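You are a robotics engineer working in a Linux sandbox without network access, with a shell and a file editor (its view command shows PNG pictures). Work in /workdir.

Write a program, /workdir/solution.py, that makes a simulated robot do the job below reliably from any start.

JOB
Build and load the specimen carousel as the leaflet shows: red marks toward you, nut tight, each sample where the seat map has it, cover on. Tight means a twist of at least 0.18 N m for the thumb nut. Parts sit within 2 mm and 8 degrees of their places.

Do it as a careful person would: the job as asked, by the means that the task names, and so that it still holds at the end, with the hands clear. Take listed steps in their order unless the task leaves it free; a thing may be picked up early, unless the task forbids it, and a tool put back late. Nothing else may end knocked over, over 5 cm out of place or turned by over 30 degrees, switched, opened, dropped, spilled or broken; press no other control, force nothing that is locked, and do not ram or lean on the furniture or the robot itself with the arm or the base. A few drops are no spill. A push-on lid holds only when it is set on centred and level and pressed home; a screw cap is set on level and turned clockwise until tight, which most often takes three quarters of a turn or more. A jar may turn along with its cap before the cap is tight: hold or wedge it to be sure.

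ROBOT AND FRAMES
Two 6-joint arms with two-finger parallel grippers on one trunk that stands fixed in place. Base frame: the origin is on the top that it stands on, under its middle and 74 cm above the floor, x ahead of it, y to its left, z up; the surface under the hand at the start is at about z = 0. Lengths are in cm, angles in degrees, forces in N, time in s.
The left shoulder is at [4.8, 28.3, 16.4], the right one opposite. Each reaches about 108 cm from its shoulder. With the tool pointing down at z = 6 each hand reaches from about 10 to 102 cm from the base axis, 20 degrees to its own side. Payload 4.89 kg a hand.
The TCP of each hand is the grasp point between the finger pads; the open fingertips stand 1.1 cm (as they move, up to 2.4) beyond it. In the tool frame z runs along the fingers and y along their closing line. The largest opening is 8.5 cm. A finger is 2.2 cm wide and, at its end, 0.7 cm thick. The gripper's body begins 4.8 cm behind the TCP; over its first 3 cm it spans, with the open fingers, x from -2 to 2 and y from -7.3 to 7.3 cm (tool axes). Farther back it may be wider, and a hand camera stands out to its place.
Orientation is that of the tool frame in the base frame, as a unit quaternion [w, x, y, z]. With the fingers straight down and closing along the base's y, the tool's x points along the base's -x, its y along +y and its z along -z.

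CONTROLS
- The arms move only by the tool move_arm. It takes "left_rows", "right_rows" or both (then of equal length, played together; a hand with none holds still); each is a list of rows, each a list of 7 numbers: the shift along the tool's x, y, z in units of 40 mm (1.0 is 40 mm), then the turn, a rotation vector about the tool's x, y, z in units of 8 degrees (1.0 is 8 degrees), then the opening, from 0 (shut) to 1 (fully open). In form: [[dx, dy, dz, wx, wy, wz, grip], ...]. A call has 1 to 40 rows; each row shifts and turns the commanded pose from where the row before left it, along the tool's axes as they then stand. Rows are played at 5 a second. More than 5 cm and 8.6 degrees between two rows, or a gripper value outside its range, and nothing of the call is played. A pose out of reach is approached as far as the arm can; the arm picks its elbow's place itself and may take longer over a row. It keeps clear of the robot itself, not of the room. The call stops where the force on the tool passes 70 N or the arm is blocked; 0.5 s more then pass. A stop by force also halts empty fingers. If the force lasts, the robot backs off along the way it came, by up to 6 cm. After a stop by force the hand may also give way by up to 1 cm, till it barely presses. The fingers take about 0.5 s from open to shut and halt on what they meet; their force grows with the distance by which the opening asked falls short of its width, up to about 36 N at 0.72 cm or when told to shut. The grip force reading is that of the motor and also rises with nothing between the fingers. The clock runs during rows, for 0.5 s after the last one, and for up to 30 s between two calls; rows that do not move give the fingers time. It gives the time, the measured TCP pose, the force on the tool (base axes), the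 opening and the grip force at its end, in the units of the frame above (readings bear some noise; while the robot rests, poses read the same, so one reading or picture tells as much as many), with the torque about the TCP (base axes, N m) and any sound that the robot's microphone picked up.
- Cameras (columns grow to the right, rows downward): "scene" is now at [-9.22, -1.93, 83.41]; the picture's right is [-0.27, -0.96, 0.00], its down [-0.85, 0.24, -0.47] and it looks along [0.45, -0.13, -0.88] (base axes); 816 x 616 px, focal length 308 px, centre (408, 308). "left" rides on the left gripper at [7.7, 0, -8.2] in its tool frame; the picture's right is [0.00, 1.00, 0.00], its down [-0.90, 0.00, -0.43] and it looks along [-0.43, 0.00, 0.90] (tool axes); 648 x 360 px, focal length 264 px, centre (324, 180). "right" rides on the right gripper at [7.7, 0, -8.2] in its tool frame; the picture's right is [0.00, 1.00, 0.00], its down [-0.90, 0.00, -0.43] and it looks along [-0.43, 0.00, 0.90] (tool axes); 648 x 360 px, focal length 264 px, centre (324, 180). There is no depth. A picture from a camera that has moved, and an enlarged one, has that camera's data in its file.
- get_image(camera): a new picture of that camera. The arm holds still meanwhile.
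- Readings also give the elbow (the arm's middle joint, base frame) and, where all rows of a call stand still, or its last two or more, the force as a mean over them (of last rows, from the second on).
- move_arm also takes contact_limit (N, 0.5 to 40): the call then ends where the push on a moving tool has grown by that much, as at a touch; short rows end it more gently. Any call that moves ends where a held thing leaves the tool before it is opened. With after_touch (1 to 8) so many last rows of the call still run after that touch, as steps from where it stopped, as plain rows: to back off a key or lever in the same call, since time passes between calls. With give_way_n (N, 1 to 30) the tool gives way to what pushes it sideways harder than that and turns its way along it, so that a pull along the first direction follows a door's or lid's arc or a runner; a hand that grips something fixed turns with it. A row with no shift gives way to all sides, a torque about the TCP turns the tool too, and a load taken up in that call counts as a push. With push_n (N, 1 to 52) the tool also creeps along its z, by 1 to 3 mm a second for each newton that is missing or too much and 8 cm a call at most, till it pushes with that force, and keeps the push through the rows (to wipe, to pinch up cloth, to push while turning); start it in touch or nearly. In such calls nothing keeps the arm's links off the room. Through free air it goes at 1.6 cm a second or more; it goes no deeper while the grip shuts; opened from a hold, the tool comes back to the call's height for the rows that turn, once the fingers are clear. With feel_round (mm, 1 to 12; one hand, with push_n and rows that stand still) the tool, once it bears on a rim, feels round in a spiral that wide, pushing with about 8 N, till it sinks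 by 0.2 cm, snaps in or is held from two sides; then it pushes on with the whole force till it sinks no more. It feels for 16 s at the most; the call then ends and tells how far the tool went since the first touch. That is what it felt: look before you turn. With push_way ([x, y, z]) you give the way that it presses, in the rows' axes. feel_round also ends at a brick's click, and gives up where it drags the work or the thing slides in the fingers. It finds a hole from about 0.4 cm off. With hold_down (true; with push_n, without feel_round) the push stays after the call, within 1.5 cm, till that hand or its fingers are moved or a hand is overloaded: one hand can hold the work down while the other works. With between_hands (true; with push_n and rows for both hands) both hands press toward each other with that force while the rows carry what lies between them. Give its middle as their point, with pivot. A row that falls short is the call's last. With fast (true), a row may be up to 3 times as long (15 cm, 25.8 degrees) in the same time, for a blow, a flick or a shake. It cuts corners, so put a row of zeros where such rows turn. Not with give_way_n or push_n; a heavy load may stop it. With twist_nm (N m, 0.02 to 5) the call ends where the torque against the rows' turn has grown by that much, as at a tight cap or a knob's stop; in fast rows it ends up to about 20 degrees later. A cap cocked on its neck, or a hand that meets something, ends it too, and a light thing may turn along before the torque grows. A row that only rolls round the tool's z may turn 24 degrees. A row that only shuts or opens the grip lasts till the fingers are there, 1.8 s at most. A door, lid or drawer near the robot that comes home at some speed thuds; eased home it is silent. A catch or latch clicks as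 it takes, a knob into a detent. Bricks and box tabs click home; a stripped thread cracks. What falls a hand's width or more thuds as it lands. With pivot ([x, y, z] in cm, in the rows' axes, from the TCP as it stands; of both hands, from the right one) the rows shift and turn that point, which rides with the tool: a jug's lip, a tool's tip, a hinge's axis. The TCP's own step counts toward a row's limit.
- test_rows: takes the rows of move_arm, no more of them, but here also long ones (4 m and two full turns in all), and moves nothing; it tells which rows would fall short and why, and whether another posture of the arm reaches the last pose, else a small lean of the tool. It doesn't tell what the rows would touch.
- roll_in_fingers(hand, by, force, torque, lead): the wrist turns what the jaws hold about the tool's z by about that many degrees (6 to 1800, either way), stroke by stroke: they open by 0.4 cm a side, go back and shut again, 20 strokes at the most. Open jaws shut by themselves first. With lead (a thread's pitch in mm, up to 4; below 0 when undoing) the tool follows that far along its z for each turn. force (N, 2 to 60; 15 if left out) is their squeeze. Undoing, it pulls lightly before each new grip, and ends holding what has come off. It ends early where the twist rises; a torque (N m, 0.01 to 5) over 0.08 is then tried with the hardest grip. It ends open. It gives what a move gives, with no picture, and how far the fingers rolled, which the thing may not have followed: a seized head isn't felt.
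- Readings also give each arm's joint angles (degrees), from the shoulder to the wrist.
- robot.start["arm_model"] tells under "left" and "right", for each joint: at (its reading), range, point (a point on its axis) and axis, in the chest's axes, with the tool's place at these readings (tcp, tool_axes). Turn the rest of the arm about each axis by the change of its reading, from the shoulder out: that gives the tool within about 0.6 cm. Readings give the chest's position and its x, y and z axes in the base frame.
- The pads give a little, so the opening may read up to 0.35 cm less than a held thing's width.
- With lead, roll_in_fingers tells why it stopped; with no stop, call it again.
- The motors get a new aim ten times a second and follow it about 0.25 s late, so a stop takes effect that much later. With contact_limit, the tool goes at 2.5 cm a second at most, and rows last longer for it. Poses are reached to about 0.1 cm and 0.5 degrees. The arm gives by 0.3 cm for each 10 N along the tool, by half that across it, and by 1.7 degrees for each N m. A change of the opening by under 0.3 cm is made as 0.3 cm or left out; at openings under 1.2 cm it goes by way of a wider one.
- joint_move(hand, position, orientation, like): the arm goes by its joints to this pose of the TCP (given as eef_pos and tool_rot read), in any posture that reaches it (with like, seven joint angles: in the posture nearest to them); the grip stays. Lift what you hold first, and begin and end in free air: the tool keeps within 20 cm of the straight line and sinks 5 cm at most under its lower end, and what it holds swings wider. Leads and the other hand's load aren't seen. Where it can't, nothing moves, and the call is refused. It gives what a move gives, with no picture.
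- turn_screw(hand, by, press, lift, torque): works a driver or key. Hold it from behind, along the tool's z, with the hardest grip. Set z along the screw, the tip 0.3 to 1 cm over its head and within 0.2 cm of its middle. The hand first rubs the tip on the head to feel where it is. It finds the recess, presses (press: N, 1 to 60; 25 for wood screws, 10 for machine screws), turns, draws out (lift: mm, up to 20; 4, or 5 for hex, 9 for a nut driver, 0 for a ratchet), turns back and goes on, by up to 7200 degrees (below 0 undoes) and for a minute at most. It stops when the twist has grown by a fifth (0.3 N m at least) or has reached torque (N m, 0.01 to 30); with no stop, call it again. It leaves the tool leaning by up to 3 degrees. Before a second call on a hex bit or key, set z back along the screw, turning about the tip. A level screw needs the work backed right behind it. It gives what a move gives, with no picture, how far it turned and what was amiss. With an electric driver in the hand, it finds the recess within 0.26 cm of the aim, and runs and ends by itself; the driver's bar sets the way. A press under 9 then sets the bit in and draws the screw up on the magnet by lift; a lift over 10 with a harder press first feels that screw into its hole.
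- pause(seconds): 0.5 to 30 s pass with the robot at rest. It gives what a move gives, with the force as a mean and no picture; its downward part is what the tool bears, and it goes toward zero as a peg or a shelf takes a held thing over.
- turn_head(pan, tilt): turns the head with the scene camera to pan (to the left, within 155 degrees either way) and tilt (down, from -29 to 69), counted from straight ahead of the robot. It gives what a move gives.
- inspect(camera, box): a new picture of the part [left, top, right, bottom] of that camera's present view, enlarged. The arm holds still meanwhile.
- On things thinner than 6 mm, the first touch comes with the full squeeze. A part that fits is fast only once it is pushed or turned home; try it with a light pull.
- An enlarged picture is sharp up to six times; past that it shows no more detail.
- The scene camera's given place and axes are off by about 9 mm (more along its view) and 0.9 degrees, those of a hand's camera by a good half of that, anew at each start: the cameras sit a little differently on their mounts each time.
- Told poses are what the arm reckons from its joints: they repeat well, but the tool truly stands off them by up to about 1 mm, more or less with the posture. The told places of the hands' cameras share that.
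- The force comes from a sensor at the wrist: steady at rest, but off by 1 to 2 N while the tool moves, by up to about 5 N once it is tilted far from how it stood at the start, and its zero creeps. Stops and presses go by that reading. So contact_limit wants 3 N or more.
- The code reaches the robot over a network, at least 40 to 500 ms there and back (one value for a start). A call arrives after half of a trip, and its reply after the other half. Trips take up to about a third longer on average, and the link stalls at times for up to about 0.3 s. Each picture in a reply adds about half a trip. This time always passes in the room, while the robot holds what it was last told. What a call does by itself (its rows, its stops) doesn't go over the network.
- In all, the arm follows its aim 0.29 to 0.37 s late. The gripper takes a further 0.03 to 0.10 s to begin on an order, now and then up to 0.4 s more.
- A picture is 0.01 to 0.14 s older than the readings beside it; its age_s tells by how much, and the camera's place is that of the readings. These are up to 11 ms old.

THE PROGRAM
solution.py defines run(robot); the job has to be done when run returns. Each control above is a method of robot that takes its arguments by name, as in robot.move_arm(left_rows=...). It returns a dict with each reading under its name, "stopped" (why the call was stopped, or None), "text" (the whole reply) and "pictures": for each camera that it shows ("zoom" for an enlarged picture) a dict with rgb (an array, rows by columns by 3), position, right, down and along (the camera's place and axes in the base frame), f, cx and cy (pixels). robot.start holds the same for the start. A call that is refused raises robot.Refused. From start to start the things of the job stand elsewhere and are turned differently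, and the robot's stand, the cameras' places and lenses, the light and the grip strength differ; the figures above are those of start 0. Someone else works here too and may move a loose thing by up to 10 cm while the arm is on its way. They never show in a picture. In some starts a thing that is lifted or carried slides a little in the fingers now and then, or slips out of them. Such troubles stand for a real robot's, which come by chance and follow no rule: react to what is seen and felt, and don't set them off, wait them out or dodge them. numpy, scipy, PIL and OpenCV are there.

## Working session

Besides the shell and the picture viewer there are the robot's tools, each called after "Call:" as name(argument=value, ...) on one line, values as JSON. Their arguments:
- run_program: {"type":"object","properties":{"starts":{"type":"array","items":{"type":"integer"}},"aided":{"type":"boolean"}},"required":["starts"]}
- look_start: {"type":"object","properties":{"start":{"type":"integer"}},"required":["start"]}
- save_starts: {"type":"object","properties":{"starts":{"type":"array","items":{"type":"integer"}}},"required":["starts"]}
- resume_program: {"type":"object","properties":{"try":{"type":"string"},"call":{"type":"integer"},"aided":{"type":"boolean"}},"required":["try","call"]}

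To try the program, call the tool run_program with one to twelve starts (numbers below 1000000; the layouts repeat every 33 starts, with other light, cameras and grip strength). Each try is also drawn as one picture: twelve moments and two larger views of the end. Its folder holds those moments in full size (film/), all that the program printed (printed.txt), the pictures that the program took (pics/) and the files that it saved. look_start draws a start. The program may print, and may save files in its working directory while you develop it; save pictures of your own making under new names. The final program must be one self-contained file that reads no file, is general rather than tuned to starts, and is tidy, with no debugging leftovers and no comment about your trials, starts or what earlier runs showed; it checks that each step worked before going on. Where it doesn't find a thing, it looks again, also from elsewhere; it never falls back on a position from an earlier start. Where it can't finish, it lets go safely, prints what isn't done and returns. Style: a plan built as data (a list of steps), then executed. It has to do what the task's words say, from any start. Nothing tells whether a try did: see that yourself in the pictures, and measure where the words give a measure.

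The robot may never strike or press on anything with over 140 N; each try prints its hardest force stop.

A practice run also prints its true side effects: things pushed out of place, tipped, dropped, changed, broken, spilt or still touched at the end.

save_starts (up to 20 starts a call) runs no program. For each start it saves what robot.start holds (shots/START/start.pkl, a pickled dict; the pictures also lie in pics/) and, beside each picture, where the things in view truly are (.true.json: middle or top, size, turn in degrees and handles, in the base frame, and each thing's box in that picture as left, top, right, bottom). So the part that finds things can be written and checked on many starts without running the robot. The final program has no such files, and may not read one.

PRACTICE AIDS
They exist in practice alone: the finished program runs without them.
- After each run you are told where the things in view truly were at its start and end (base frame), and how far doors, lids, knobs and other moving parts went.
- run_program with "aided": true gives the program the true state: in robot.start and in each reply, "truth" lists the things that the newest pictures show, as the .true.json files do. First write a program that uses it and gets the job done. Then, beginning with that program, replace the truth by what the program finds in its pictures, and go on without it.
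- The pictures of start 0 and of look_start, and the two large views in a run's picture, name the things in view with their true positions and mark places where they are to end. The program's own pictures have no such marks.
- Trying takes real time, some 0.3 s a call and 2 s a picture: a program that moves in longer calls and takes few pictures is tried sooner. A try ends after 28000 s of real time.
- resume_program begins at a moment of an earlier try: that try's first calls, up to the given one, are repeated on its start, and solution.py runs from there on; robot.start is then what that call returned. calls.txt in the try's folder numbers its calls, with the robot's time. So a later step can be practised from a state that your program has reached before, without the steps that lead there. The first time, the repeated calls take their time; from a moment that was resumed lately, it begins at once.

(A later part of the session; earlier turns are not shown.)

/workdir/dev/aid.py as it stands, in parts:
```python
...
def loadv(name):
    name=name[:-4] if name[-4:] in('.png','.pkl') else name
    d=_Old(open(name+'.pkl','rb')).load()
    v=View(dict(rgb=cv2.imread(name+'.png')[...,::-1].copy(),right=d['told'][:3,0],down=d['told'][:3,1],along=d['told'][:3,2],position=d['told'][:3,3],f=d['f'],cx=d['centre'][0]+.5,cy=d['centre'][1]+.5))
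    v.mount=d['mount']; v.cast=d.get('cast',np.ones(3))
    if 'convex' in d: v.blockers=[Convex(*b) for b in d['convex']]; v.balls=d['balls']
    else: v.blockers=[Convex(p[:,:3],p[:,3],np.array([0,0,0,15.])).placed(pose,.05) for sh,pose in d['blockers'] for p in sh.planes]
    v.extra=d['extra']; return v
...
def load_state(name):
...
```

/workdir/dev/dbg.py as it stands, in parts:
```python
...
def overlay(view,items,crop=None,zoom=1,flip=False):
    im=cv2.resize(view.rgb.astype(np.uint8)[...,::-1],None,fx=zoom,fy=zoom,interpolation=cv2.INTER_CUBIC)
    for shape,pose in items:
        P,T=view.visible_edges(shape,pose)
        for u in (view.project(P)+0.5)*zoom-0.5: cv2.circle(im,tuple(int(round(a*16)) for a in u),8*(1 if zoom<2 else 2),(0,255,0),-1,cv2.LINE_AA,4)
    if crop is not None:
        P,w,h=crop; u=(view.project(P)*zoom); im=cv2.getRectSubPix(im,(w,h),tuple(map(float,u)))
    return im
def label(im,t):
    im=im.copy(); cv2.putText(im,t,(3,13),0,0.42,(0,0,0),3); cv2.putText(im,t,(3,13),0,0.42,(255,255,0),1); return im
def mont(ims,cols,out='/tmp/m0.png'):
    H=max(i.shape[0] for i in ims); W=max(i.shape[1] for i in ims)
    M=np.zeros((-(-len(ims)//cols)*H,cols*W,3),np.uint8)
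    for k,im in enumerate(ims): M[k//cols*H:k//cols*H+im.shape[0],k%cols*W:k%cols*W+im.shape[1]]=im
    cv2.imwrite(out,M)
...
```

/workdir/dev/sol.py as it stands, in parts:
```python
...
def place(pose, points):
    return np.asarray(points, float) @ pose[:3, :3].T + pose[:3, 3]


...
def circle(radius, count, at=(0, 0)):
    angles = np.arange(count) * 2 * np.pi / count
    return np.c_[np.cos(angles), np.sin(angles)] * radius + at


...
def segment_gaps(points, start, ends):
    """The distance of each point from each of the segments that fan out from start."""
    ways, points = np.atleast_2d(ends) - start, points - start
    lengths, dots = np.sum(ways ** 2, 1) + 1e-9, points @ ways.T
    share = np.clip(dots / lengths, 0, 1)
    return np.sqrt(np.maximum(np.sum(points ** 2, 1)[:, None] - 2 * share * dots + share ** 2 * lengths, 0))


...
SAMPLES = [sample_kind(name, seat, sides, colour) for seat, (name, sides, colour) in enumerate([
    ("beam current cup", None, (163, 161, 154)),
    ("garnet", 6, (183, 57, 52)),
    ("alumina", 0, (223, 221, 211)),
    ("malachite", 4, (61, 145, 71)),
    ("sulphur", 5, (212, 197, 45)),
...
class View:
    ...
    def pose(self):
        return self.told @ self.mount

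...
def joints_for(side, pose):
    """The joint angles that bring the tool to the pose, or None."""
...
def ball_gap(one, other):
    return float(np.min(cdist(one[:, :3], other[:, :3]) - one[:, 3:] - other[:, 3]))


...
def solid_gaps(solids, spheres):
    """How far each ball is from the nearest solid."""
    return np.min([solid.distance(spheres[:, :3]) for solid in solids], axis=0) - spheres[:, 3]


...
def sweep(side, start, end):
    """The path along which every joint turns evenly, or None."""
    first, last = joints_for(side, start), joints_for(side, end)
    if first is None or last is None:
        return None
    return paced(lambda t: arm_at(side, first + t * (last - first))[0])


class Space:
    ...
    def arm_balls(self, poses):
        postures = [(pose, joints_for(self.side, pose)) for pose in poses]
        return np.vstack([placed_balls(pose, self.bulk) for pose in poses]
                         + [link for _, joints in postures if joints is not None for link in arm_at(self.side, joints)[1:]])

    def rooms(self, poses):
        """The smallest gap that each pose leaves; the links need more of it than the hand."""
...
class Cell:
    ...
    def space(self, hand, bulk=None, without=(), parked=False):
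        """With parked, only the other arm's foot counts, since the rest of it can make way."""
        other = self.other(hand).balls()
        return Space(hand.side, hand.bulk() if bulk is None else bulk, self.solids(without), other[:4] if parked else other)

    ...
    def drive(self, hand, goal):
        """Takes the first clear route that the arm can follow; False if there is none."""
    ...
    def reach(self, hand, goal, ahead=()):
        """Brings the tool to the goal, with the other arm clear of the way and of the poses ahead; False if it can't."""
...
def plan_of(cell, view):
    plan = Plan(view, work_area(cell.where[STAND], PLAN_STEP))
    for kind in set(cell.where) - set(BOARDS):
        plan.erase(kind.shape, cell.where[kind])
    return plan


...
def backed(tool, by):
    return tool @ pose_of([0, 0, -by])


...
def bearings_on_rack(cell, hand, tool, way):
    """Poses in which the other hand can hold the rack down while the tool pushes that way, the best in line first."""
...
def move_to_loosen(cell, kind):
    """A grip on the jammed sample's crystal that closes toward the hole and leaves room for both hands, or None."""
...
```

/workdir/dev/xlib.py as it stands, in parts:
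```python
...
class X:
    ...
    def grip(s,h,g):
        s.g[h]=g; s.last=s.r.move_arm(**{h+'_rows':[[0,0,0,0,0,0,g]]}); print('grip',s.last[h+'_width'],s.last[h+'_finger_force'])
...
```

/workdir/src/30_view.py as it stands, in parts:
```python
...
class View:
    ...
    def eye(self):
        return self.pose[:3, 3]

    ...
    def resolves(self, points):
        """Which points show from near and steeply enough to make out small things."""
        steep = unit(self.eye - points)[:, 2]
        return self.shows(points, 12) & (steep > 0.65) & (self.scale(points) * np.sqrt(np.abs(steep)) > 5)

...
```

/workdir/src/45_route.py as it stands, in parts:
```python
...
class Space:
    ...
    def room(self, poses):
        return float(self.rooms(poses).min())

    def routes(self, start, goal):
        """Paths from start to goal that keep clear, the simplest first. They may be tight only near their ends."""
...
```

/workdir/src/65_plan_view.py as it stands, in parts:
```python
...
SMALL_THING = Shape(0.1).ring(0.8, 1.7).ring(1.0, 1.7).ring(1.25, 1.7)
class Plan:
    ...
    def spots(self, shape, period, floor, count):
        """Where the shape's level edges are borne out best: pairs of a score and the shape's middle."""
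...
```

Call:
run_program(starts=[61,62,63,64,164])

```text
start 61: the program ran to its end; ended at 864 s after 422 calls; force stops 0; side effects: none; picture: runs/054_start61/film.png
truly, at the start (base frame, cm): stage shuttle middle [38.3, -4.8, 2.8], turned -90.0 degrees; height sleeve middle [17.0, -27.5, 0.6], turned 146.0 degrees; stub turret middle [30.7, -32.5, 1.0], turned -179.0 degrees; beam current cup middle [16.0, -16.7, 1.0], turned -154.0 degrees; garnet sample middle [20.5, 31.1, 1.0], turned -71.0 degrees; alumina sample middle [36.7, -20.0, 1.0], turned 141.0 degrees; malachite sample middle [31.7, 29.2, 1.0], turned -71.0 degrees; sulphur sample middle [22.7, 21.2, 1.9], turned 158.0 degrees; graphite sample middle [4.0, 18.7, 1.0], turned -137.0 degrees; rhodonite sample middle [26.5, -2.5, 1.0], turned -30.0 degrees; azurite sample middle [32.0, -15.7, 1.0], turned -29.0 degrees; carnelian sample middle [32.7, 24.8, 1.0], turned 101.0 degrees; fluorite sample middle [30.3, -6.4, 1.0], turned 167.0 degrees; dust cover middle [35.0, 7.5, 2.7], turned -90.0 degrees; thumb nut middle [12.1, -8.1, 0.6], turned -75.0 degrees; seat map middle [52.6, 17.1, 12.8], turned -90.0 degrees
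truly, at the end (base frame, cm): stage shuttle middle [20.5, -9.5, 6.3], turned -90.0 degrees; stub turret middle [20.5, -9.5, 7.1], turned -90.0 degrees; beam current cup middle [16.2, -9.5, 7.2], turned -110.0 degrees; garnet sample middle [17.0, -12.0, 7.2], turned -89.0 degrees; alumina sample middle [19.2, -13.5, 7.2], turned -145.0 degrees; malachite sample middle [21.8, -13.6, 7.2], turned 179.0 degrees; sulphur sample middle [23.9, -12.0, 7.2], turned -162.0 degrees; graphite sample middle [24.8, -9.5, 7.2], turned -123.0 degrees; rhodonite sample middle [24.0, -6.9, 7.2], turned 0.0 degrees; azurite sample middle [21.8, -5.4, 7.2], turned -20.0 degrees; carnelian sample middle [19.2, -5.4, 7.2], turned 89.0 degrees; fluorite sample middle [17.0, -7.0, 7.2], turned 31.0 degrees; dust cover middle [20.5, -9.4, 9.0], turned -91.0 degrees; thumb nut middle [20.5, -9.5, 8.7], turned -152.0 degrees; stub storage block middle [20.9, 12.1, 0.8], turned -86.0 degrees; leaflet middle [52.4, -19.5, 13.3], turned -90.0 degrees
END cpu 159 t 864

start 62: the program ran to its end; ended at 1248 s after 516 calls; force stops 0; side effects: none; picture: runs/054_start62/film.png
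truly, at the start (base frame, cm): stage shuttle middle [15.5, -22.0, 2.8], turned 35.0 degrees; height sleeve middle [31.2, -30.8, 0.6], turned 44.0 degrees; stub turret middle [25.0, -43.3, 1.0], turned -65.0 degrees; beam current cup middle [21.0, 32.5, 1.0], turned 149.0 degrees; garnet sample middle [11.9, 15.8, 1.0], turned 6.0 degrees; alumina sample middle [11.1, -12.9, 1.0], turned -116.0 degrees; malachite sample middle [32.5, 21.3, 1.0], turned -69.0 degrees; sulphur sample middle [34.9, -15.6, 1.0], turned -110.0 degrees; graphite sample middle [22.0, -20.7, 0.9], turned 148.0 degrees; rhodonite sample middle [12.7, -5.5, 1.0], turned 18.0 degrees; azurite sample middle [31.7, -9.9, 1.0], turned 31.0 degrees; carnelian sample middle [27.3, 27.6, 1.0], turned 120.0 degrees; fluorite sample middle [38.4, -9.3, 1.0], turned 76.0 degrees; dust cover middle [34.2, 6.0, 2.7], turned -92.0 degrees; thumb nut middle [27.3, -25.2, 0.6], turned -170.0 degrees; leaflet middle [52.4, -19.5, 13.3], turned -90.0 degrees
truly, at the end (base frame, cm): height sleeve middle [20.5, -9.5, 5.5], turned 34.0 degrees; stub turret middle [20.6, -9.5, 7.1], turned -90.0 degrees; beam current cup middle [16.3, -9.5, 7.2], turned 93.0 degrees; garnet sample middle [17.1, -12.0, 7.2], turned 31.0 degrees; alumina sample middle [19.2, -13.6, 7.2], turned 153.0 degrees; malachite sample middle [21.9, -13.6, 7.2], turned -93.0 degrees; sulphur sample middle [24.0, -12.0, 7.2], turned -89.0 degrees; graphite sample middle [24.9, -9.5, 7.2], turned 83.0 degrees; rhodonite sample middle [24.1, -7.0, 7.2], turned -1.0 degrees; azurite sample middle [21.9, -5.4, 7.2], turned -162.0 degrees; carnelian sample middle [19.2, -5.4, 7.2], turned 180.0 degrees; fluorite sample middle [17.1, -7.0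, 7.2], turned 90.0 degrees; dust cover middle [20.6, -9.6, 9.0], turned -92.0 degrees; thumb nut middle [20.5, -9.5, 8.7], turned -177.0 degrees; stub storage block middle [21.4, 12.0, 0.8], turned -90.0 degrees; leaflet middle [52.4, -19.5, 13.3], turned -90.0 degrees
[281] the sleeve slipped out of the fingers
[762] the beam current cup doesn't show in the fingers
[766] the beam current cup doesn't show in the fingers
[770] the beam current cup doesn't show in the fingers
[774] the beam current cup doesn't show in the fingers
END cpu 228 t 1248

start 63: the program ran to its end; ended at 860 s after 442 calls; force stops 0; side effects: none; picture: runs/054_start63/film.png
truly, at the start (base frame, cm): stage shuttle middle [23.3, -22.1, 2.8], turned 165.0 degrees; height sleeve middle [35.1, -17.0, 0.6], turned -117.0 degrees; beam current cup middle [38.2, 18.3, 1.0], turned 132.0 degrees; garnet sample middle [29.9, -10.1, 1.0], turned 52.0 degrees; alumina sample middle [30.5, -2.4, 1.0], turned -140.0 degrees; malachite sample middle [11.2, -0.9, 1.0], turned 180.0 degrees; sulphur sample middle [25.2, 22.0, 1.9], turned -38.0 degrees; graphite sample middle [21.1, -15.5, 2.0], turned -39.0 degrees; rhodonite sample middle [13.2, 10.5, 1.0], turned 137.0 degrees; azurite sample middle [8.1, -14.5, 1.0], turned -56.0 degrees; carnelian sample middle [9.4, -9.0, 1.0], turned 89.0 degrees; fluorite sample middle [34.8, -7.9, 1.0], turned 180.0 degrees; dust cover middle [35.0, 7.5, 2.7], turned -90.0 degrees; thumb nut middle [33.7, -23.0, 0.6], turned -133.0 degrees; leaflet middle [52.4, -19.5, 13.3], turned -90.0 degrees; seat map middle [52.3, 20.2, 12.8], turned -92.0 degrees
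truly, at the end (base frame, cm): stage shuttle middle [20.5, -9.5, 6.3], turned -89.0 degrees; stub turret middle [20.5, -9.5, 7.1], turned -89.0 degrees; beam current cup middle [16.2, -9.6, 7.2], turned 86.0 degrees; garnet sample middle [17.1, -12.1, 7.2], turned 151.0 degrees; alumina sample middle [19.2, -13.6, 7.2], turned -80.0 degrees; malachite sample middle [21.8, -13.6, 7.2], turned 179.0 degrees; sulphur sample middle [24.0, -12.0, 7.2], turned -88.0 degrees; graphite sample middle [24.8, -9.5, 7.2], turned 23.0 degrees; rhodonite sample middle [23.9, -7.0, 7.2], turned 92.0 degrees; azurite sample middle [21.8, -5.4, 7.2], turned -88.0 degrees; carnelian sample middle [19.2, -5.5, 7.2], turned 89.0 degrees; fluorite sample middle [17.0, -7.0, 7.2], turned -30.0 degrees; dust cover middle [20.5, -9.5, 9.0], turned -120.0 degrees; thumb nut middle [20.5, -9.5, 8.7], turned -141.0 degrees; stub storage block middle [22.0, 13.3, 0.8], turned -96.0 degrees; leaflet middle [52.4, -19.5, 13.3], turned -90.0 degrees
[759] the fluorite slipped out of the fingers
END cpu 174 t 860

start 64: the program ran to its end; ended at 989 s after 481 calls; force stops 0; side effects: none; picture: runs/054_start64/film.png
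truly, at the start (base frame, cm): stage shuttle middle [36.7, -0.6, 2.8], turned 29.0 degrees; height sleeve middle [16.4, -1.7, 0.6], turned 40.0 degrees; stub turret middle [21.5, -24.0, 1.0], turned 91.0 degrees; beam current cup middle [44.7, 25.4, 1.0], turned -151.0 degrees; garnet sample middle [19.3, 11.0, 1.0], turned -77.0 degrees; alumina sample middle [36.7, -7.2, 1.0], turned 23.0 degrees; malachite sample middle [32.7, 31.6, 1.0], turned -68.0 degrees; graphite sample middle [18.5, 6.0, 1.0], turned 103.0 degrees; rhodonite sample middle [16.6, -9.0, 0.9], turned -150.0 degrees; azurite sample middle [29.0, -5.8, 2.0], turned 71.0 degrees; carnelian sample middle [39.4, 24.4, 1.0], turned 139.0 degrees; fluorite sample middle [18.3, 21.8, 1.0], turned -63.0 degrees; dust cover middle [40.0, 12.5, 2.7], turned -90.0 degrees; thumb nut middle [33.4, -16.9, 0.6], turned -39.0 degrees; leaflet middle [54.4, -18.4, 13.3], turned -89.0 degrees; leaflet middle [78.6, -4.5, 13.3], turned 90.0 degrees
truly, at the end (base frame, cm): stage shuttle middle [25.5, -4.5, 6.3], turned -91.0 degrees; stub turret middle [25.5, -4.5, 7.1], turned -91.0 degrees; beam current cup middle [21.2, -4.4, 7.2], turned 162.0 degrees; garnet sample middle [22.0, -6.9, 7.2], turned -151.0 degrees; alumina sample middle [24.1, -8.5, 7.2], turned 41.0 degrees; malachite sample middle [26.7, -8.6, 7.2], turned -93.0 degrees; sulphur sample middle [28.9, -7.1, 7.2], turned -19.0 degrees; graphite sample middle [29.8, -4.6, 7.2], turned 56.0 degrees; rhodonite sample middle [29.0, -2.0, 7.2], turned -1.0 degrees; azurite sample middle [26.9, -0.4, 7.2], turned 54.0 degrees; carnelian sample middle [24.2, -0.4, 7.2], turned 177.0 degrees; fluorite sample middle [22.1, -1.8, 7.2], turned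 -30.0 degrees; dust cover middle [25.5, -4.5, 9.0], turned -91.0 degrees; thumb nut middle [25.5, -4.5, 8.7], turned -52.0 degrees; stub storage block middle [26.5, 17.1, 0.8], turned -90.0 degrees; leaflet middle [54.4, -18.4, 13.3], turned -89.0 degrees
END cpu 194 t 989

start 164: the program ran to its end; ended at 596 s after 211 calls; force stops 0; side effects: none; picture: runs/054_start164/film.png
truly, at the start (base frame, cm): stage shuttle middle [35.9, -0.2, 2.8], turned -80.0 degrees; height sleeve middle [39.9, -15.7, 0.6], turned 106.0 degrees; stub turret middle [27.0, -33.1, 1.0], turned -154.0 degrees; beam current cup middle [44.5, -14.9, 1.0], turned -78.0 degrees; garnet sample middle [20.2, -14.2, 1.0], turned 97.0 degrees; alumina sample middle [28.4, 32.5, 1.0], turned 10.0 degrees; malachite sample middle [14.6, 22.7, 1.0], turned -13.0 degrees; sulphur sample middle [16.5, -3.0, 1.0], turned -58.0 degrees; graphite sample middle [43.3, -5.1, 1.0], turned -146.0 degrees; rhodonite sample middle [20.4, 10.0, 1.9], turned -25.0 degrees; azurite sample middle [9.8, -9.8, 1.0], turned -37.0 degrees; carnelian sample middle [8.7, 21.4, 1.0], turned 10.0 degrees; fluorite sample middle [10.4, 2.7, 1.0], turned 88.0 degrees; dust cover middle [38.8, 16.6, 2.7], turned -6.0 degrees; thumb nut middle [40.8, -20.8, 0.6], turned 153.0 degrees; seat map middle [57.5, 19.6, 12.8], turned -91.0 degrees
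truly, at the end (base frame, cm): stage shuttle middle [35.9, -0.2, 2.8], turned -80.0 degrees; height sleeve middle [39.9, -15.7, 0.6], turned 106.0 degrees; stub turret middle [27.0, -33.1, 1.0], turned -154.0 degrees; beam current cup middle [44.5, -14.9, 1.0], turned -78.0 degrees; garnet sample middle [20.2, -14.2, 1.0], turned 97.0 degrees; alumina sample middle [28.4, 32.5, 1.0], turned 10.0 degrees; malachite sample middle [14.6, 22.7, 1.0], turned -13.0 degrees; sulphur sample middle [16.5, -3.0, 1.0], turned -58.0 degrees; rhodonite sample middle [20.4, 10.0, 1.9], turned -25.0 degrees; azurite sample middle [9.8, -9.8, 1.0], turned -37.0 degrees; carnelian sample middle [8.7, 21.4, 1.0], turned 10.0 degrees; fluorite sample middle [10.4, 2.7, 1.0], turned 88.0 degrees; dust cover middle [38.8, 16.6, 2.7], turned -6.0 degrees; thumb nut middle [40.8, -20.8, 0.6], turned 153.0 degrees; stub storage block middle [24.0, 15.3, 0.8], turned -93.0 degrees; seat map middle [57.5, 19.6, 12.8], turned -91.0 degrees
[304] not to be found: rhodonite
[322] the other hand can't get at the rack
[344] the other hand can't get at the rack
[369] the other hand can't get at the rack
[393] the other hand can't get at the rack
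[416] the other hand can't get at the rack
[440] the other hand can't get at the rack
[462] the other hand can't get at the rack
[486] the other hand can't get at the rack
[510] the other hand can't get at the rack
[532] the other hand can't get at the rack
[555] the other hand can't get at the rack
[578] the other hand can't get at the rack
[596] Not done: loosen jammed samples; clear the stand; put the shuttle on the dowels; put the s
END cpu 357 t 596
```

```bash
cd /workdir; cut -c1-200 runs/054_start164/log.txt | head -24; ls runs/054_start164/*.pkl | grep st_ | head -3; echo; grep -n "" runs/054_start62/log.txt | awk -F'[][]' '$2>=735 && $2<=860' | cut -c1-200; echo; grep -n "" runs/054_start62/log.txt | awk -F'[][]' '$2>=270 && $2<=420' | cut -c1-200
```

```text
[50] ## Done: find the stand
[50] explore ['rack', 'shuttle', 'sleeve'] [25.5 -4.5  0. ]
[304] ## Setback: not to be found: rhodonite
[304] explore ['rhodonite'] [25.5 -4.5  0. ]
[310] found [('rhodonite', [20.4, 10.1, 1.9], 0)]
[310] ## Done: find the parts
[310] MOVE rhodonite right [20.4 10.1  1.9] tilt 0 pitch 0 cost 0.0 -> rack
[318] examine v059_erhodonite d [-0.01 -0.08  0.  ] r [-0.  0. -0.] ag 0.87 tilt 0 rhod:0.3 carn:3.0
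[322] measure v060_mrack d [-0.02  0.17  0.03] r [ 0.   0.  -0.3] ag 0.86
[322] ## Setback: the other hand can't get at the rack
[322] MOVE rhodonite right [20.4 10.   1.9] tilt 0 pitch 0 cost 0.0 -> rack
[340] examine v061_erhodonite d [-0.03  0.03 -0.  ] r [-0.   0.   0.3] ag 0.87 tilt 0 rhod:0.3 carn:3.0
[344] measure v062_mrack d [-0.03  0.16  0.  ] r [-0.   0.  -0.4] ag 0.85
[344] ## Setback: the other hand can't get at the rack
[344] MOVE rhodonite right [20.4 10.   1.9] tilt 0 pitch 0 cost 0.0 -> rack
[364] examine v063_erhodonite d [-0.01  0.02  0.  ] r [ 0.   0.  -0.4] ag 0.86 tilt 0 rhod:0.2 carn:3.0
[369] measure v064_mrack d [-0.04  0.2  -0.02] r [-0.   0.  -0.3] ag 0.87
[369] ## Setback: the other hand can't get at the rack
[369] MOVE rhodonite right [20.4 10.   1.9] tilt 0 pitch 0 cost 0.0 -> rack
[389] examine v065_erhodonite d [-0.01 -0.03  0.  ] r [-0.  -0.   0.3] ag 0.88 tilt 0 rhod:0.3 carn:3.0
[393] measure v066_mrack d [-0.02  0.17  0.02] r [-0.   0.  -0.4] ag 0.86
[393] ## Setback: the other hand can't get at the rack
[393] MOVE rhodonite right [20.4 10.   1.9] tilt 0 pitch 0 cost 0.0 -> rack
[412] examine v067_erhodonite d [0.03 0.   0.  ] r [-0.   0.  -0.1] ag 0.88 tilt 0 rhod:0.3 carn:3.0
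runs/054_start164/st_304.pkl
runs/054_start164/st_322.pkl
runs/054_start164/st_344.pkl

68:[744] examine v062_ebeamcurrent d [0.02 0.12 0.  ] r [-0. -0.  0.] ag 0.90 tilt 0 beam:0.4 alum:1.8
69:[762] hold v063_hbeamcurrent tool-frame d [0. 0. 0.] r [0. 0. 0.] ag 0.21 w 1.88
70:[762] ## Setback: the beam current cup doesn't show in the fingers
71:[766] hold v064_hbeamcurrent tool-frame d [0. 0. 0.] r [0. 0. 0.] ag 0.17 w 1.88
72:[766] ## Setback: the beam current cup doesn't show in the fingers
73:[770] hold v065_hbeamcurrent tool-frame d [0. 0. 0.] r [0. 0. 0.] ag 0.17 w 1.88
74:[770] ## Setback: the beam current cup doesn't show in the fingers
75:[774] hold v066_hbeamcurrent tool-frame d [0. 0. 0.] r [0. 0. 0.] ag 0.17 w 1.88
76:[774] ## Setback: the beam current cup doesn't show in the fingers
77:[782] lower -0.01 xy [0.1  0.01] F [-0.1  0.4  0.9]
78:[785] MOVE beam current cup right [37.6 29.   1. ] tilt 0 pitch 0 cost 0.0 -> turret
79:[790] examine v067_ebeamcurrent d [0.94 0.54 2.08] r [ 138.3 -114.9   -0. ] ag 0.82 tilt 180 beam:0.6 alum:0.6
80:[790] MOVE beam current cup right [38.6 29.5  1. ] tilt 180 pitch 147 cost 0.1 -> [37. 28.  1.]
81:[800] examine v068_ebeamcurrent d [-0.02 -0.03  0.  ] r [ 0.  0. -0.] ag 0.83 tilt 180 beam:0.6 alum:0.6
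82:[821] lower 0.00 xy [ 0.02 -0.01] F [-0.5  0.1  2.7]
83:[824] MOVE beam current cup left [37.5 29.   1.1] tilt 110 pitch 77 cost 0.0 -> [38. 30.  0.]
84:[836] examine v069_ebeamcurrent d [-0.48  0.07 -0.31] r [-9.5 -3.4  0. ] ag 0.69 tilt 100 beam:0.3 alum:0.8
85:[856] lower 0.05 xy [-0.03  0.  ] F [1.  0.  0.7]
86:[860] MOVE beam current cup left [37.5 29.   0.9] tilt 43 pitch 0 cost 0.8 -> turret

25:[281] STOP left stopped in row 5 (left hand): the held thing left the tool; the commanded pose is now the measured one w 0.0
26:[281] ## Setback: the sleeve slipped out of the fingers
27:[282] explore ['sleeve'] [ 30.8 -30.   13.7]
28:[314] found [('sleeve', [28.4, -37.0, 1.1], 90)]
29:[314] MOVE sleeve right [ 28.4 -37.    1.1] tilt 90 pitch 49 cost 0.6 -> [ 36. -33.   0.]
30:[340] examine v043_esleeve d [-0.59  1.22  0.  ] r [-107.1 -143.9   -0. ] ag 0.90 tilt 90 slee:0.3 sulp:5.7
31:[340] MOVE sleeve right [ 28.3 -36.9   1.1] tilt 90 pitch 49 cost 0.6 -> [ 36. -33.   0.]
32:[351] examine v044_esleeve d [-0.37 -0.32 -0.02] r [ 10.5 -46.   -0. ] ag 0.51 tilt 86 sulp:1.6 slee:1.7
33:[351] MOVE turret left [ 24.9 -43.2   1.1] tilt 0 pitch 0 cost 0.0 -> [ 36. -43.   0.]
34:[367] examine v045_eturret d [ 0.   -0.07 -0.  ] r [-0.   0.   0.4] ag 0.76 tilt 0 
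35:[385] lower 0.07 xy [0.02 0.03] F [-0.4  0.4 -1.5]
36:[388] MOVE sleeve left [ 27.5 -37.2   1.1] tilt 86 pitch 90 cost 5.0 -> [ 34. -30.   1.]
37:[394] examine v046_esleeve d [0.37 0.2  0.1 ] r [22.3 46.5 -0. ] ag 0.57 tilt 94 slee:1.4 carn:3.1
38:[394] MOVE sleeve right [ 28.3 -37.    1.1] tilt 94 pitch 53 cost 0.3 -> [ 34. -31.   0.]
39:[410] examine v047_esleeve d [ 0.56 -1.01 -0.08] r [ 31.9 171.5  -0. ] ag 0.90 tilt 90 slee:0.7 carn:5.7
40:[410] MOVE sleeve left [ 28.3 -36.9   1.1] tilt 90 pitch -57 cost 0.0 -> [ 34. -31.   0.]
```

```bash
cd /workdir/dev; export OMP_NUM_THREADS=1; cat > /tmp/t4.py <<'E'
import sys; sys.path.insert(0,'/workdir/dev'); sys.argv=sys.argv[:1]
from aid import *
for f in ('322','416'):
    c=load_state(f'/workdir/runs/054_start164/st_{f}.pkl'); k=SAMPLES[6]; R,L=c.hands
    print(R.pose[:3,3],R.joints,L.pose[:3,3],L.joints)
    m=move_to_loosen(c,k); tool=c.where[k]@m.grip.tool; way=(m.place.pose-c.where[k])[:3,3]
    for hold in islice(bearings_on_rack(c,R,tool,way),5):
        sp=c.space(L); goal=backed(hold,4); t=time.time()
        print(hold[:3,3],hold[:3,2],joints_for('left',goal),'room',sp.room([goal]),sp.room([L.pose]),'routes',len(list(islice(sp.routes(L.pose,goal),6))),time.time()-t)
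E
python3 /tmp/t4.py; cat ../src/45_route.py; cat vs.py | head -30
```

```text
[20.41  9.96  8.59] [ 60.2  15.8 112.9 128.9  90.1 116.3] [-13.77  63.41  68.51] [-160.    -5.    35.    30.1   90.1   89.9]
[27.84  18.213  4.578] [-0.294 -0.509 -0.809] [  -7.732  -13.017  145.259  108.271   62.298 -133.724] room 1.997575818934699 6.666730386817624 routes 0 3.1963624954223633
[26.842 18.268  4.578] [-0.294 -0.509 -0.809] [  -8.124  -14.961  146.46   107.341   62.458 -134.129] room 1.9486729522471684 6.666730386817624 routes 0 2.705096483230591
[27.895 19.211  4.578] [-0.294 -0.509 -0.809] [  -9.702  -13.581  145.344  106.866   63.113 -135.743] room 1.7647026823118388 6.666730386817624 routes 0 3.1112611293792725
[25.843 18.323  4.578] [-0.294 -0.509 -0.809] [  -8.547  -17.002  147.631  106.27    62.632 -134.563] room 1.8973553141576822 6.666730386817624 routes 0 2.6514523029327393
[26.897 19.266  4.578] [-0.294 -0.509 -0.809] [ -10.169  -15.564  146.54   105.867   63.311 -136.217] room 1.7142479771280392 6.666730386817624 routes 0 2.968637466430664
[20.35 10.06  8.51] [ 60.2  16.  112.8 128.9  89.9 115.8] [-13.77  63.41  68.51] [-160.    -5.    35.    30.1   90.1   89.9]
[27.84  18.213  4.578] [-0.294 -0.509 -0.809] [  -7.732  -13.017  145.259  108.271   62.298 -133.724] room 1.888030261297022 6.666730386817624 routes 0 2.9960367679595947
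[26.842 18.268  4.578] [-0.294 -0.509 -0.809] [  -8.124  -14.961  146.46   107.341   62.458 -134.129] room 1.8394561462043697 6.666730386817624 routes 0 3.004323959350586
[27.895 19.211  4.578] [-0.294 -0.509 -0.809] [  -9.702  -13.581  145.344  106.866   63.113 -135.743] room 1.6569017325323525 6.666730386817624 routes 0 2.879080057144165
[25.843 18.323  4.578] [-0.294 -0.509 -0.809] [  -8.547  -17.002  147.631  106.27    62.632 -134.563] room 1.7885031438856451 6.666730386817624 routes 0 2.581019163131714
[26.897 19.266  4.578] [-0.294 -0.509 -0.809] [ -10.169  -15.564  146.54   105.867   63.311 -136.217] room 1.6068954200541512 6.666730386817624 routes 0 2.6151764392852783
# ---------------------------------------------------------------- routes
# A path is a list of tool poses, one row apart.

CRUISING_LEVELS = (6, 8.5, 11, 14, 19, 25, 31, 39, 47)
UPPER_ARM_MARGINS = [0.7] * 3 + [-0.6] * 5 + [0.7] * 5    # its tube is slimmer than its ends


def paced(leg, shift=4.4, swing=7.8):
    """The poses along leg(0..1), a row apart and gentle at both ends."""
    marks = np.linspace(0, 1, 17)
    fine = [leg(mark) for mark in marks]
    effort = np.cumsum([0] + [
        max(np.linalg.norm(b[:3, 3] - a[:3, 3]) / shift, np.linalg.norm(turn_vector(a[:3, :3].T @ b[:3, :3])) / swing)
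        for a, b in zip(fine, fine[1:])])
    if effort[-1] < 1e-3:
        return []
    shares = np.ones(math.ceil(effort[-1]) + 1)
    shares[[0, -1]] = 0.5
    return [leg(mark) for mark in np.interp(np.cumsum(shares) / shares.sum() * effort[-1], effort, marks)]


def straight(start, end, shift=4.4, swing=7.8):
    way, turning = end[:3, 3] - start[:3, 3], turn_vector(end[:3, :3] @ start[:3, :3].T)
    return paced(lambda t: pose_of(start[:3, 3] + t * way, turn(turning, t) @ start[:3, :3]), shift, swing)


def sweep(side, start, end):
    """The path along which every joint turns evenly, or None."""
    first, last = joints_for(side, start), joints_for(side, end)
    if first is None or last is None:
        return None
    return paced(lambda t: arm_at(side, first + t * (last - first))[0])


class Space:
    """What one arm has to keep clear of: solids, the other arm and itself. The bulk is what it bears, as balls."""

    def __init__(self, side, bulk, solids, other):
        self.side, self.bulk, self.solids, self.other = side, bulk, solids, other

    def arm_balls(self, poses):
        postures = [(pose, joints_for(self.side, pose)) for pose in poses]
        return np.vstack([placed_balls(pose, self.bulk) for pose in poses]
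                         + [link for _, joints in postures if joints is not None for link in arm_at(self.side, joints)[1:]])

    def rooms(self, poses):
        """The smallest gap that each pose leaves; the links need more of it than the hand."""
        spheres, least = [], np.full(len(poses), -np.inf)
        for index, pose in enumerate(poses):
            joints = joints_for(self.side, pose)
            if joints is not None:
                _, upper, fore, wrist = arm_at(self.side, joints)
                hand = placed_balls(pose, self.bulk)
                spheres.append(np.vstack([hand, grown(upper[8:], UPPER_ARM_MARGINS), grown(np.vstack([fore, wrist]), 0.7)]))
                hand = grown(hand, np.where(hand[:, 3] > 0, 0, -1.7))
                least[index] = min(ball_gap(upper, np.vstack([wrist[4:], hand])) - 2.2, ball_gap(fore, hand) - 2.2,
                                   ball_gap(self.other, np.vstack([upper, fore, wrist, hand])) - 2.5,
                                   np.inf if slack_of(joints).min() > 0 else 0.0)
        if spheres:
            reached = np.isfinite(least)
            gaps = solid_gaps(self.solids, np.vstack(spheres)).reshape(len(spheres), -1)
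            least[reached] = np.minimum(least[reached], gaps.min(1))
        return least

    def room(self, poses):
        return float(self.rooms(poses).min())

    def routes(self, start, goal):
        """Paths from start to goal that keep clear, the simplest first. They may be tight only near their ends."""
        ends = [(start[:3, 3], self.room([start]) - 0.15), (goal[:3, 3], max(0.0, self.room([goal])) - 0.15)]

        def clear(path):
            return path is not None and all(
                room >= min(1.5, *(least + 0.25 * gap(pose[:3, 3], point) for point, least in ends))
                for pose, room in zip(path, self.rooms(path)))

        outs, ins = self.exits(start, clear), self.exits(goal, clear)
        for stops in self.detours(outs, ins, clear) if outs and ins else ():
            legs = [sweep(self.side, a, b) for a, b in zip(stops, stops[1:])]
            yield sum([straight(start, stops[0]), *legs, straight(stops[-1], goal)], [])

    def exits(self, pose, clear):
        """Poses at the cruising levels that are in straight reach: upward if possible, else aslant."""
        rises = np.maximum(0, np.subtract(CRUISING_LEVELS, lowest_of(pose, self.bulk)))
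        for way in (UP, -pose[:3, 2], *(UP + 0.6 * bearing(angle) for angle in range(0, 360, 45))):
            found = list(takewhile(lambda end: clear(straight(pose, end)),
                                   (shifted(pose, way * rise / way[2]) for rise in rises)))
            if found:
                return found
        return []

    def detours(self, outs, ins, clear):
        """Stops that are clear sweeps apart: first on one level, then by way of random postures."""
        for first, last in zip_longest(outs, ins):
            stops = outs[-1] if first is None else first, ins[-1] if last is None else last
            if clear(sweep(self.side, *stops)):
                yield stops
        dice, trees = np.random.default_rng(1), [[[pose] for pose in outs], [[pose] for pose in ins]]
        first, last = (joints_for(self.side, poses[0]) for poses in (outs, ins))
        for _ in range(200 if first is not None and last is not None else 0):
            via = first + dice.uniform() * (last - first) + dice.normal(0, [25, 0, 0, 0, 0, 40])
            via[1:3] = dice.uniform(-35, 40), dice.uniform(35, 120)
            via[3:5] = via[1] + via[2], 90
            pose, linked = arm_at(self.side, via)[0], []
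            for tree in trees if clear([pose]) and lowest_of(pose, self.bulk) > 12 else ():
                branch = min(tree, key=lambda stops: dice.uniform(1, 2) * np.linalg.norm(stops[-1] - pose))
                if clear(sweep(self.side, branch[-1], pose)):
                    tree.append(branch + [pose])
                    linked.append(tree[-1])
            if len(linked) == 2:
                yield linked[0] + linked[1][-2::-1]
"""vs.py RUN size zoom cols [-n] prefixes...: crops round the thing, with overlay unless -n"""
from dbg import *
K={k.name:k for k in [STAND,RACK,*PARTS]}
run,size,zoom,cols=sys.argv[1],int(sys.argv[2]),float(sys.argv[3]),int(sys.argv[4]); A=sys.argv[5:]; plain='-n' in A; ims=[]
for a in A:
    if a[0]=='-': continue
    for f in sorted(glob.glob(f'/workdir/runs/{run}/v{int(a):03d}_*.pkl' if a.isdigit() else f'/workdir/runs/{run}/v*_{a}*.pkl')):
        v=loadv(f); e=v.extra; k=K[e['kind']]; p=e['guess'] if e['pose'] is None or gap(e['pose'][:3,3],e['guess'][:3,3])>3 else e['pose']
        ims.append(label(overlay(v,[] if plain else [(k.shape,p)],(k.middle(p),size,size),zoom),os.path.basename(f)[:-4]))
mont(ims,cols)
```

```bash
cd /workdir/dev; export OMP_NUM_THREADS=1; cat > /tmp/t4.py <<'E'
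import sys; sys.path.insert(0,'/workdir/dev'); sys.argv=sys.argv[:1]
from aid import *
c=load_state(f'/workdir/runs/054_start164/st_322.pkl'); k=SAMPLES[6]; R,L=c.hands
m=move_to_loosen(c,k); tool=c.where[k]@m.grip.tool; way=(m.place.pose-c.where[k])[:3,3]
hold=next(bearings_on_rack(c,R,tool,way)); sp=c.space(L); goal=backed(hold,4)
f=sp.detours
def d(outs,ins,clear):
    print('outs',[p[:3,3].round() for p in outs]); print('ins',[p[:3,3].round() for p in ins])
    path=sweep('left',outs[-1],ins[-1])
    for p,r in zip(path,sp.rooms(path)):
        j=joints_for('left',p); b=sp.arm_balls([p]); print(p[:3,3].round(),j.round(),round(r,1),round(ball_gap(sp.other,b),1),round(solid_gaps(sp.solids,b[:len(sp.bulk)]).min(),1))
    return f(outs,ins,clear)
sp.detours=d
print(len(list(islice(sp.routes(L.pose,goal),1))))
print([ (p[:3,3].round(), len(list(islice(sp.routes(L.pose,p),1))),len(list(islice(sp.routes(p,goal),1)))) for p in []])
E
python3 /tmp/t4.py; python3 vs.py 054_start62 5 1.0 3 -n 62 63 64
```

```text
outs [array([-14.,  63.,  69.]), array([-14.,  63.,  69.]), array([-14.,  63.,  69.]), array([-14.,  63.,  69.]), array([-14.,  63.,  69.]), array([-14.,  63.,  69.]), array([-14.,  63.,  69.]), array([-14.,  63.,  69.]), array([-14.,  63.,  69.])]
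ins [array([29., 20.,  9.]), array([29., 20., 11.]), array([29., 20., 14.]), array([29., 20., 17.]), array([29., 20., 22.]), array([29., 20., 28.]), array([29., 20., 34.]), array([29., 20., 42.]), array([29., 20., 50.])]
[-13.  64.  68.] [-158.   -5.   35.   30.   90.   88.] 6.3 17.9 6.3
[-12.  65.  68.] [-155.   -6.   37.   30.   89.   83.] 5.6 17.9 5.6
[-10.  66.  68.] [-152.   -6.   38.   31.   89.   78.] 5.2 17.9 5.2
[-9. 67. 67.] [-149.   -6.   39.   31.   88.   74.] 4.9 17.9 4.9
[-7. 68. 67.] [-146.   -7.   40.   31.   88.   69.] 4.8 17.9 4.8
[-5. 69. 67.] [-143.   -7.   41.   31.   87.   64.] 4.2 17.9 4.2
[-4. 70. 66.] [-140.   -7.   42.   31.   86.   60.] 3.2 17.9 3.2
[-2. 71. 66.] [-136.   -8.   43.   32.   86.   55.] 2.4 17.9 2.4
[-0. 71. 65.] [-133.   -8.   44.   32.   85.   51.] 1.7 17.9 1.7
[ 2. 71. 65.] [-130.   -8.   45.   32.   85.   46.] 1.3 17.9 1.3
[ 4. 72. 65.] [-127.   -9.   46.   32.   84.   41.] 1.1 17.9 1.1
[ 5. 72. 64.] [-124.   -9.   47.   32.   83.   37.] 1.0 17.9 1.0
[ 7. 72. 64.] [-121.   -9.   48.   33.   83.   32.] 1.2 17.9 1.2
[ 9. 72. 64.] [-117.  -10.   49.   33.   82.   27.] 1.6 17.9 1.6
[11. 72. 63.] [-114.  -10.   50.   33.   82.   23.] 2.1 17.9 2.1
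[13. 71. 63.] [-111.  -10.   51.   33.   81.   18.] 2.0 17.9 2.2
[15. 71. 62.] [-108.  -11.   52.   33.   81.   13.] 2.1 17.9 2.2
[17. 70. 62.] [-105.  -11.   53.   34.   80.    9.] 2.2 17.9 2.4
[19. 69. 62.] [-101.  -11.   54.   34.   79.    4.] 2.5 17.9 2.7
[20. 69. 61.] [-98. -12.  55.  34.  79.  -1.] 2.8 17.9 3.2
[22. 68. 61.] [-95. -12.  56.  34.  78.  -5.] 3.3 17.6 3.9
[24. 67. 60.] [-92. -12.  58.  34.  78. -10.] 3.8 17.0 4.8
[25. 65. 60.] [-89. -13.  59.  35.  77. -15.] 4.5 16.4 5.9
[27. 64. 60.] [-85. -13.  60.  35.  76. -20.] 5.2 15.9 7.2
[28. 63. 59.] [-82. -14.  61.  35.  76. -24.] 6.0 15.2 8.6
[30. 61. 59.] [-79. -14.  62.  35.  75. -29.] 6.9 14.3 10.2
[31. 60. 58.] [-76. -14.  63.  35.  75. -34.] 7.9 13.5 11.9
[32. 58. 58.] [-72. -15.  64.  36.  74. -39.] 8.1 12.6 13.4
[33. 56. 58.] [-69. -15.  65.  36.  74. -43.] 8.2 11.8 14.8
[34. 55. 57.] [-66. -15.  66.  36.  73. -48.] 8.4 10.9 16.3
[35. 53. 57.] [-63. -16.  67.  36.  72. -53.] 7.6 10.1 17.9
[36. 51. 56.] [-59. -16.  68.  36.  72. -58.] 6.8 9.3 19.5
[36. 49. 56.] [-56. -16.  69.  37.  71. -63.] 6.0 8.5 21.2
[37. 47. 56.] [-53. -17.  70.  37.  71. -67.] 5.3 7.8 23.0
[37. 45. 55.] [-50. -17.  72.  37.  70. -72.] 4.6 7.1 24.8
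[37. 43. 55.] [-46. -17.  73.  37.  69. -77.] 3.9 6.4 26.7
[37. 41. 54.] [-43. -18.  74.  37.  69. -82.] 3.2 5.7 28.4
[37. 39. 54.] [-40. -18.  75.  38.  68. -87.] 2.7 5.2 29.6
[37. 36. 53.] [-36. -19.  76.  38.  68. -92.] 2.2 4.7 30.9
[36. 34. 53.] [-33. -19.  77.  38.  67. -97.] 1.8 4.3 32.4
[36. 32. 53.] [ -30.  -19.   78.   38.   66. -102.] 1.5 4.0 33.9
[35. 30. 52.] [ -26.  -20.   79.   39.   66. -106.] 1.2 3.7 35.6
[34. 28. 52.] [ -23.  -20.   80.   39.   65. -111.] 1.1 3.6 35.8
[33. 26. 51.] [ -20.  -20.   81.   39.   64. -116.] 1.1 3.6 36.0
[32. 25. 51.] [ -16.  -21.   83.   39.   64. -121.] 1.2 3.7 36.4
[31. 23. 50.] [ -13.  -21.   84.   39.   63. -126.] 1.5 4.0 36.9
[30. 21. 50.] [  -9.  -21.   85.   40.   63. -131.] 1.8 4.3 35.4
[29. 20. 50.] [  -8.  -22.   85.   40.   62. -134.] 2.0 4.5 34.4
0
[]
```

```bash
cd /workdir/dev; export OMP_NUM_THREADS=1; cat > /tmp/t4.py <<'E'
import sys; sys.path.insert(0,'/workdir/dev'); sys.argv=sys.argv[:1]
from aid import *
for f in (322,416):
    c=load_state(f'/workdir/runs/054_start164/st_{f}.pkl'); k=SAMPLES[6]; R,L=c.hands
    m=move_to_loosen(c,k); tool=c.where[k]@m.grip.tool; way=(m.place.pose-c.where[k])[:3,3]
    hold=next(bearings_on_rack(c,R,tool,way)); goal=backed(hold,4); here=R.pose; t=time.time()
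    print(c.reach(L,goal),R.joints,L.joints,time.time()-t); print(c.drive(R,here),time.time()-t)
E
python3 /tmp/t4.py; python3 zs.py 054_start164 2>&1 | tail -3; cat zs.py
```

```text
True [ 15. -20. 100.  80.  90.  90.] [  -7.732  -13.017  145.259  108.271   62.298 -133.724] 1.1144764423370361
True 1.1955256462097168
True [ 15. -20. 100.  80.  90.  90.] [  -7.732  -13.017  145.259  108.271   62.298 -133.724] 1.1130499839782715
True 1.1946372985839844
from dbg import *
K={k.name:k for k in [STAND,RACK,*PARTS]}
ims=[]
for f in sorted(glob.glob(f'/workdir/runs/{sys.argv[1]}/v*_z.pkl')):
    v=loadv(f); e=v.extra; m=sorted(e['misfits'].items(),key=lambda x:x[1]); k=K[m[0][0]]
    im=overlay(v,[(k.shape,e['poses'][k.name])],(e['middle'],300,300),1)
    ims.append(label(cv2.resize(im,(200,200),interpolation=cv2.INTER_AREA),f"{e['middle'][:2].round(0)} {e['clarity']:.2f} {m[0][0][:4]} {m[0][1]:.1f}"))
mont(ims,6)
```

View /tmp/m0.png

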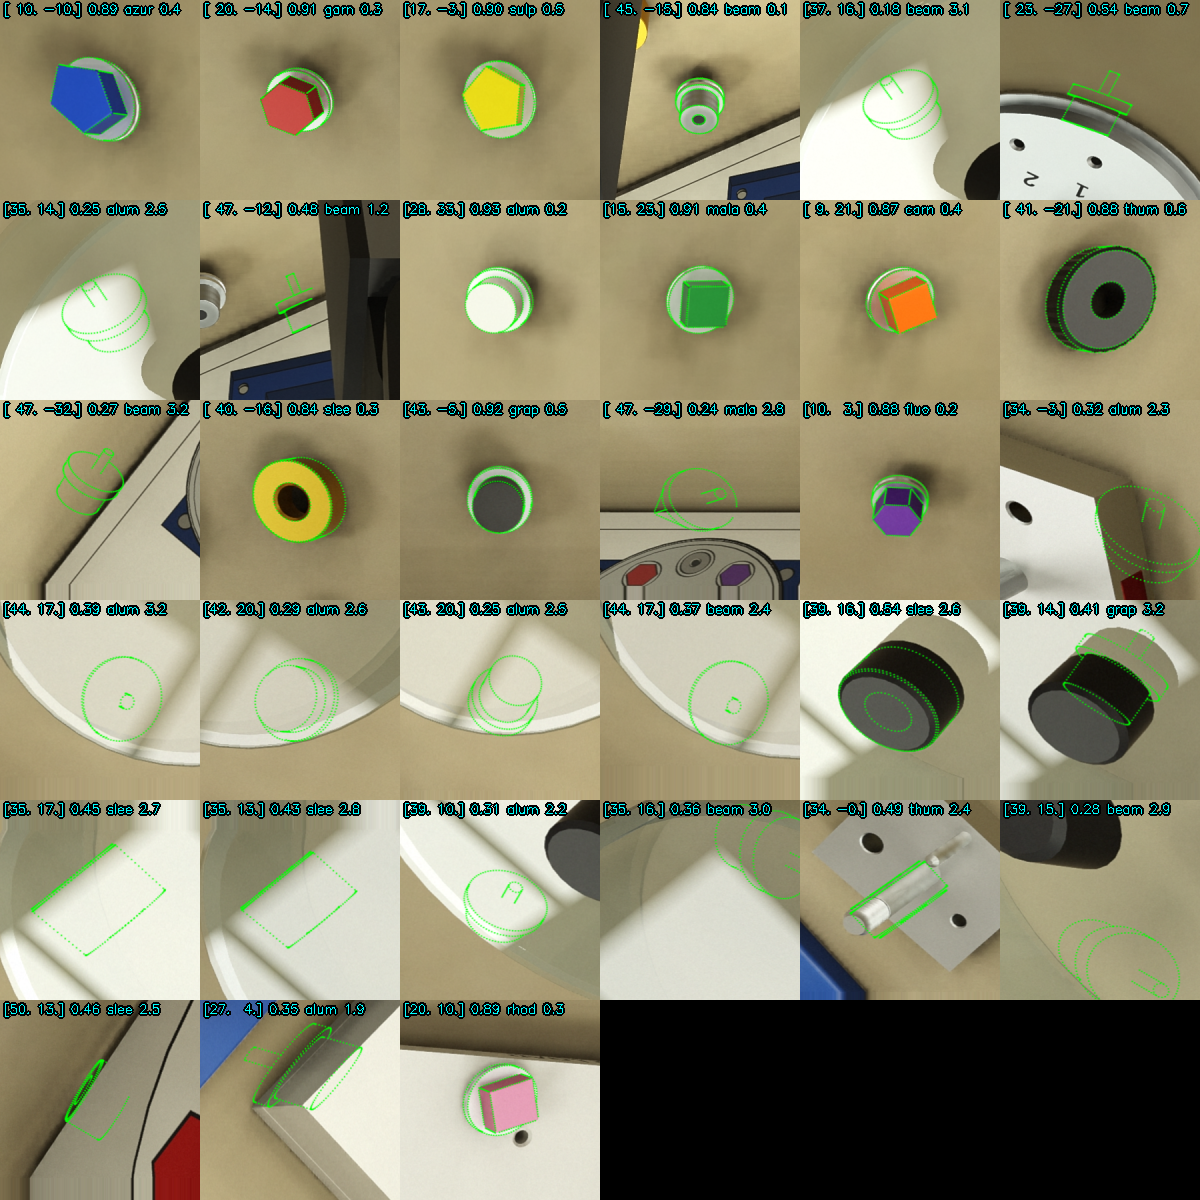

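```bash
cd /workdir/dev; export OMP_NUM_THREADS=1; sed -n 95,124p ../src/65_plan_view.py; grep -n "def edge_field" -A16 ../src/30_view.py; cat > /tmp/t5.py <<'E'
import sys; sys.path.insert(0,'/workdir/dev'); sys.argv=sys.argv[:1]
from dbg import *
c=load_state('/workdir/runs/054_start164/st_304.pkl'); P=np.array([20.4,10,2.4]); ims=[]
for f in sorted(glob.glob('/workdir/runs/054_start164/v*_w.pkl')):
    v=loadv(f)
    if not v.resolves(P+np.c_[circle(1.2,6),np.zeros(6)]).all(): continue
    plan=plan_of(c,v); sp=plan.spots(SMALL_THING,0,0.0,14)
    near=[(round(s,2),i) for i,(s,p) in enumerate(sp) if segment_gaps(P[None],v.eye,1.5*p-.5*v.eye).min()<1.5]
    print(f[-10:],v.eye.round(),near,[round(s,2) for s,_ in sp[:6]])
    ims.append(label(overlay(v,[],(P,60,60),4),f[-10:]))
mont(ims,5); import shutil; shutil.copy('/tmp/m0.png','/tmp/m1.png')
E
python3 /tmp/t5.py; python3 vs.py 054_start62 340 1.0 3 -n 62 63 64
```

```text
            cv2.circle(self.fresh, pixel.tolist(), radius, 0, -1)
        self.fields = {}

    def field(self, z):
        if z not in self.fields:
            colours, seen = self.view.plan_view(self.cells + UP * z)
            fresh = cv2.remap(self.fresh, np.float32(self.view.project(self.cells + UP * z)), None, cv2.INTER_NEAREST)
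            self.fields[z] = edge_field(colours, 1.0, cv2.erode(np.uint8(seen), np.ones((5, 5))) & fresh)
        return self.fields[z]

    def spots(self, shape, period, floor, count):
        """Where the shape's level edges are borne out best: pairs of a score and the shape's middle."""
        flat = np.abs(shape.tangents[:, 2]) < 0.1
        points, tangents = shape.points[flat], shape.tangents[flat]
        levels = np.round(points[:, 2] * 2.5) / 2.5
        half = int(np.linalg.norm(points[:, :2], axis=1).max() / PLAN_STEP) + 1
        fields = {z: np.pad(self.field(z + floor), [(half, half)] * 2 + [(0, 0)]) for z in set(levels)
                  if np.mean(levels == z) > 0.1}
        scores = 0
        for yaw in np.arange(0, period or 1, 4):
            to_plan = turn(UP, yaw)[1::-1].T
            scores = np.maximum(scores, sum(
                correlate(field, points[levels == z] @ to_plan / PLAN_STEP, tangents[levels == z] @ to_plan, half)
                for z, field in fields.items()) / len(points))
        found = []
        for _ in range(count):
            _, score, _, at = cv2.minMaxLoc(scores)
            found.append((score, self.cells[at[::-1]] + UP * floor + shape.middle))
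            cv2.circle(scores, at, half, 0, -1)
        return found
151:def edge_field(colours, spread, wanted=True):
152-    """The edges in a picture, spread over so many pixels: strength times the cosine and sine of twice the direction."""
153-    shades = 16 * np.sqrt(colours + 4)
154-    across, down = (cv2.Sobel(shades, -1, *order, scale=1 / 8) for order in ((1, 0), (0, 1)))
155-    field = np.sum((across + 1j * down) ** 2, 2)
156-    power, way = np.abs(field), np.exp(0.5j * np.angle(field))
157-    pixels, step = np.dstack(np.indices(power.shape)[::-1]), np.dstack([way.real, way.imag])
158-    beside = [cv2.remap(power, np.float32(pixels + side * step), None, cv2.INTER_LINEAR) for side in (-1, 1)]
159-    field *= wanted * (power >= np.maximum(*beside)) / (power + 16)
160-    return cv2.GaussianBlur(np.float32(np.dstack([field.real, field.imag]) * 2.5 * spread), (0, 0), spread)
161-
162-
163-def correlate(field, offsets, directions, half):
164-    """For each place at least half a stencil inside the field: how many of the edge points round it lie on edges."""
165-    columns, rows = np.clip(np.rint(offsets) + half, 0, 2 * half).astype(int).T
166-    doubled = (unit(directions) @ [1j, -1]) ** 2
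167-    stencil = np.zeros((2 * half + 1, 2 * half + 1, 2), np.float32)
v057_w.pkl [16. -2. 33.] [(0.24, 2)] [0.32, 0.28, 0.24, 0.22, 0.17, 0.17]
```

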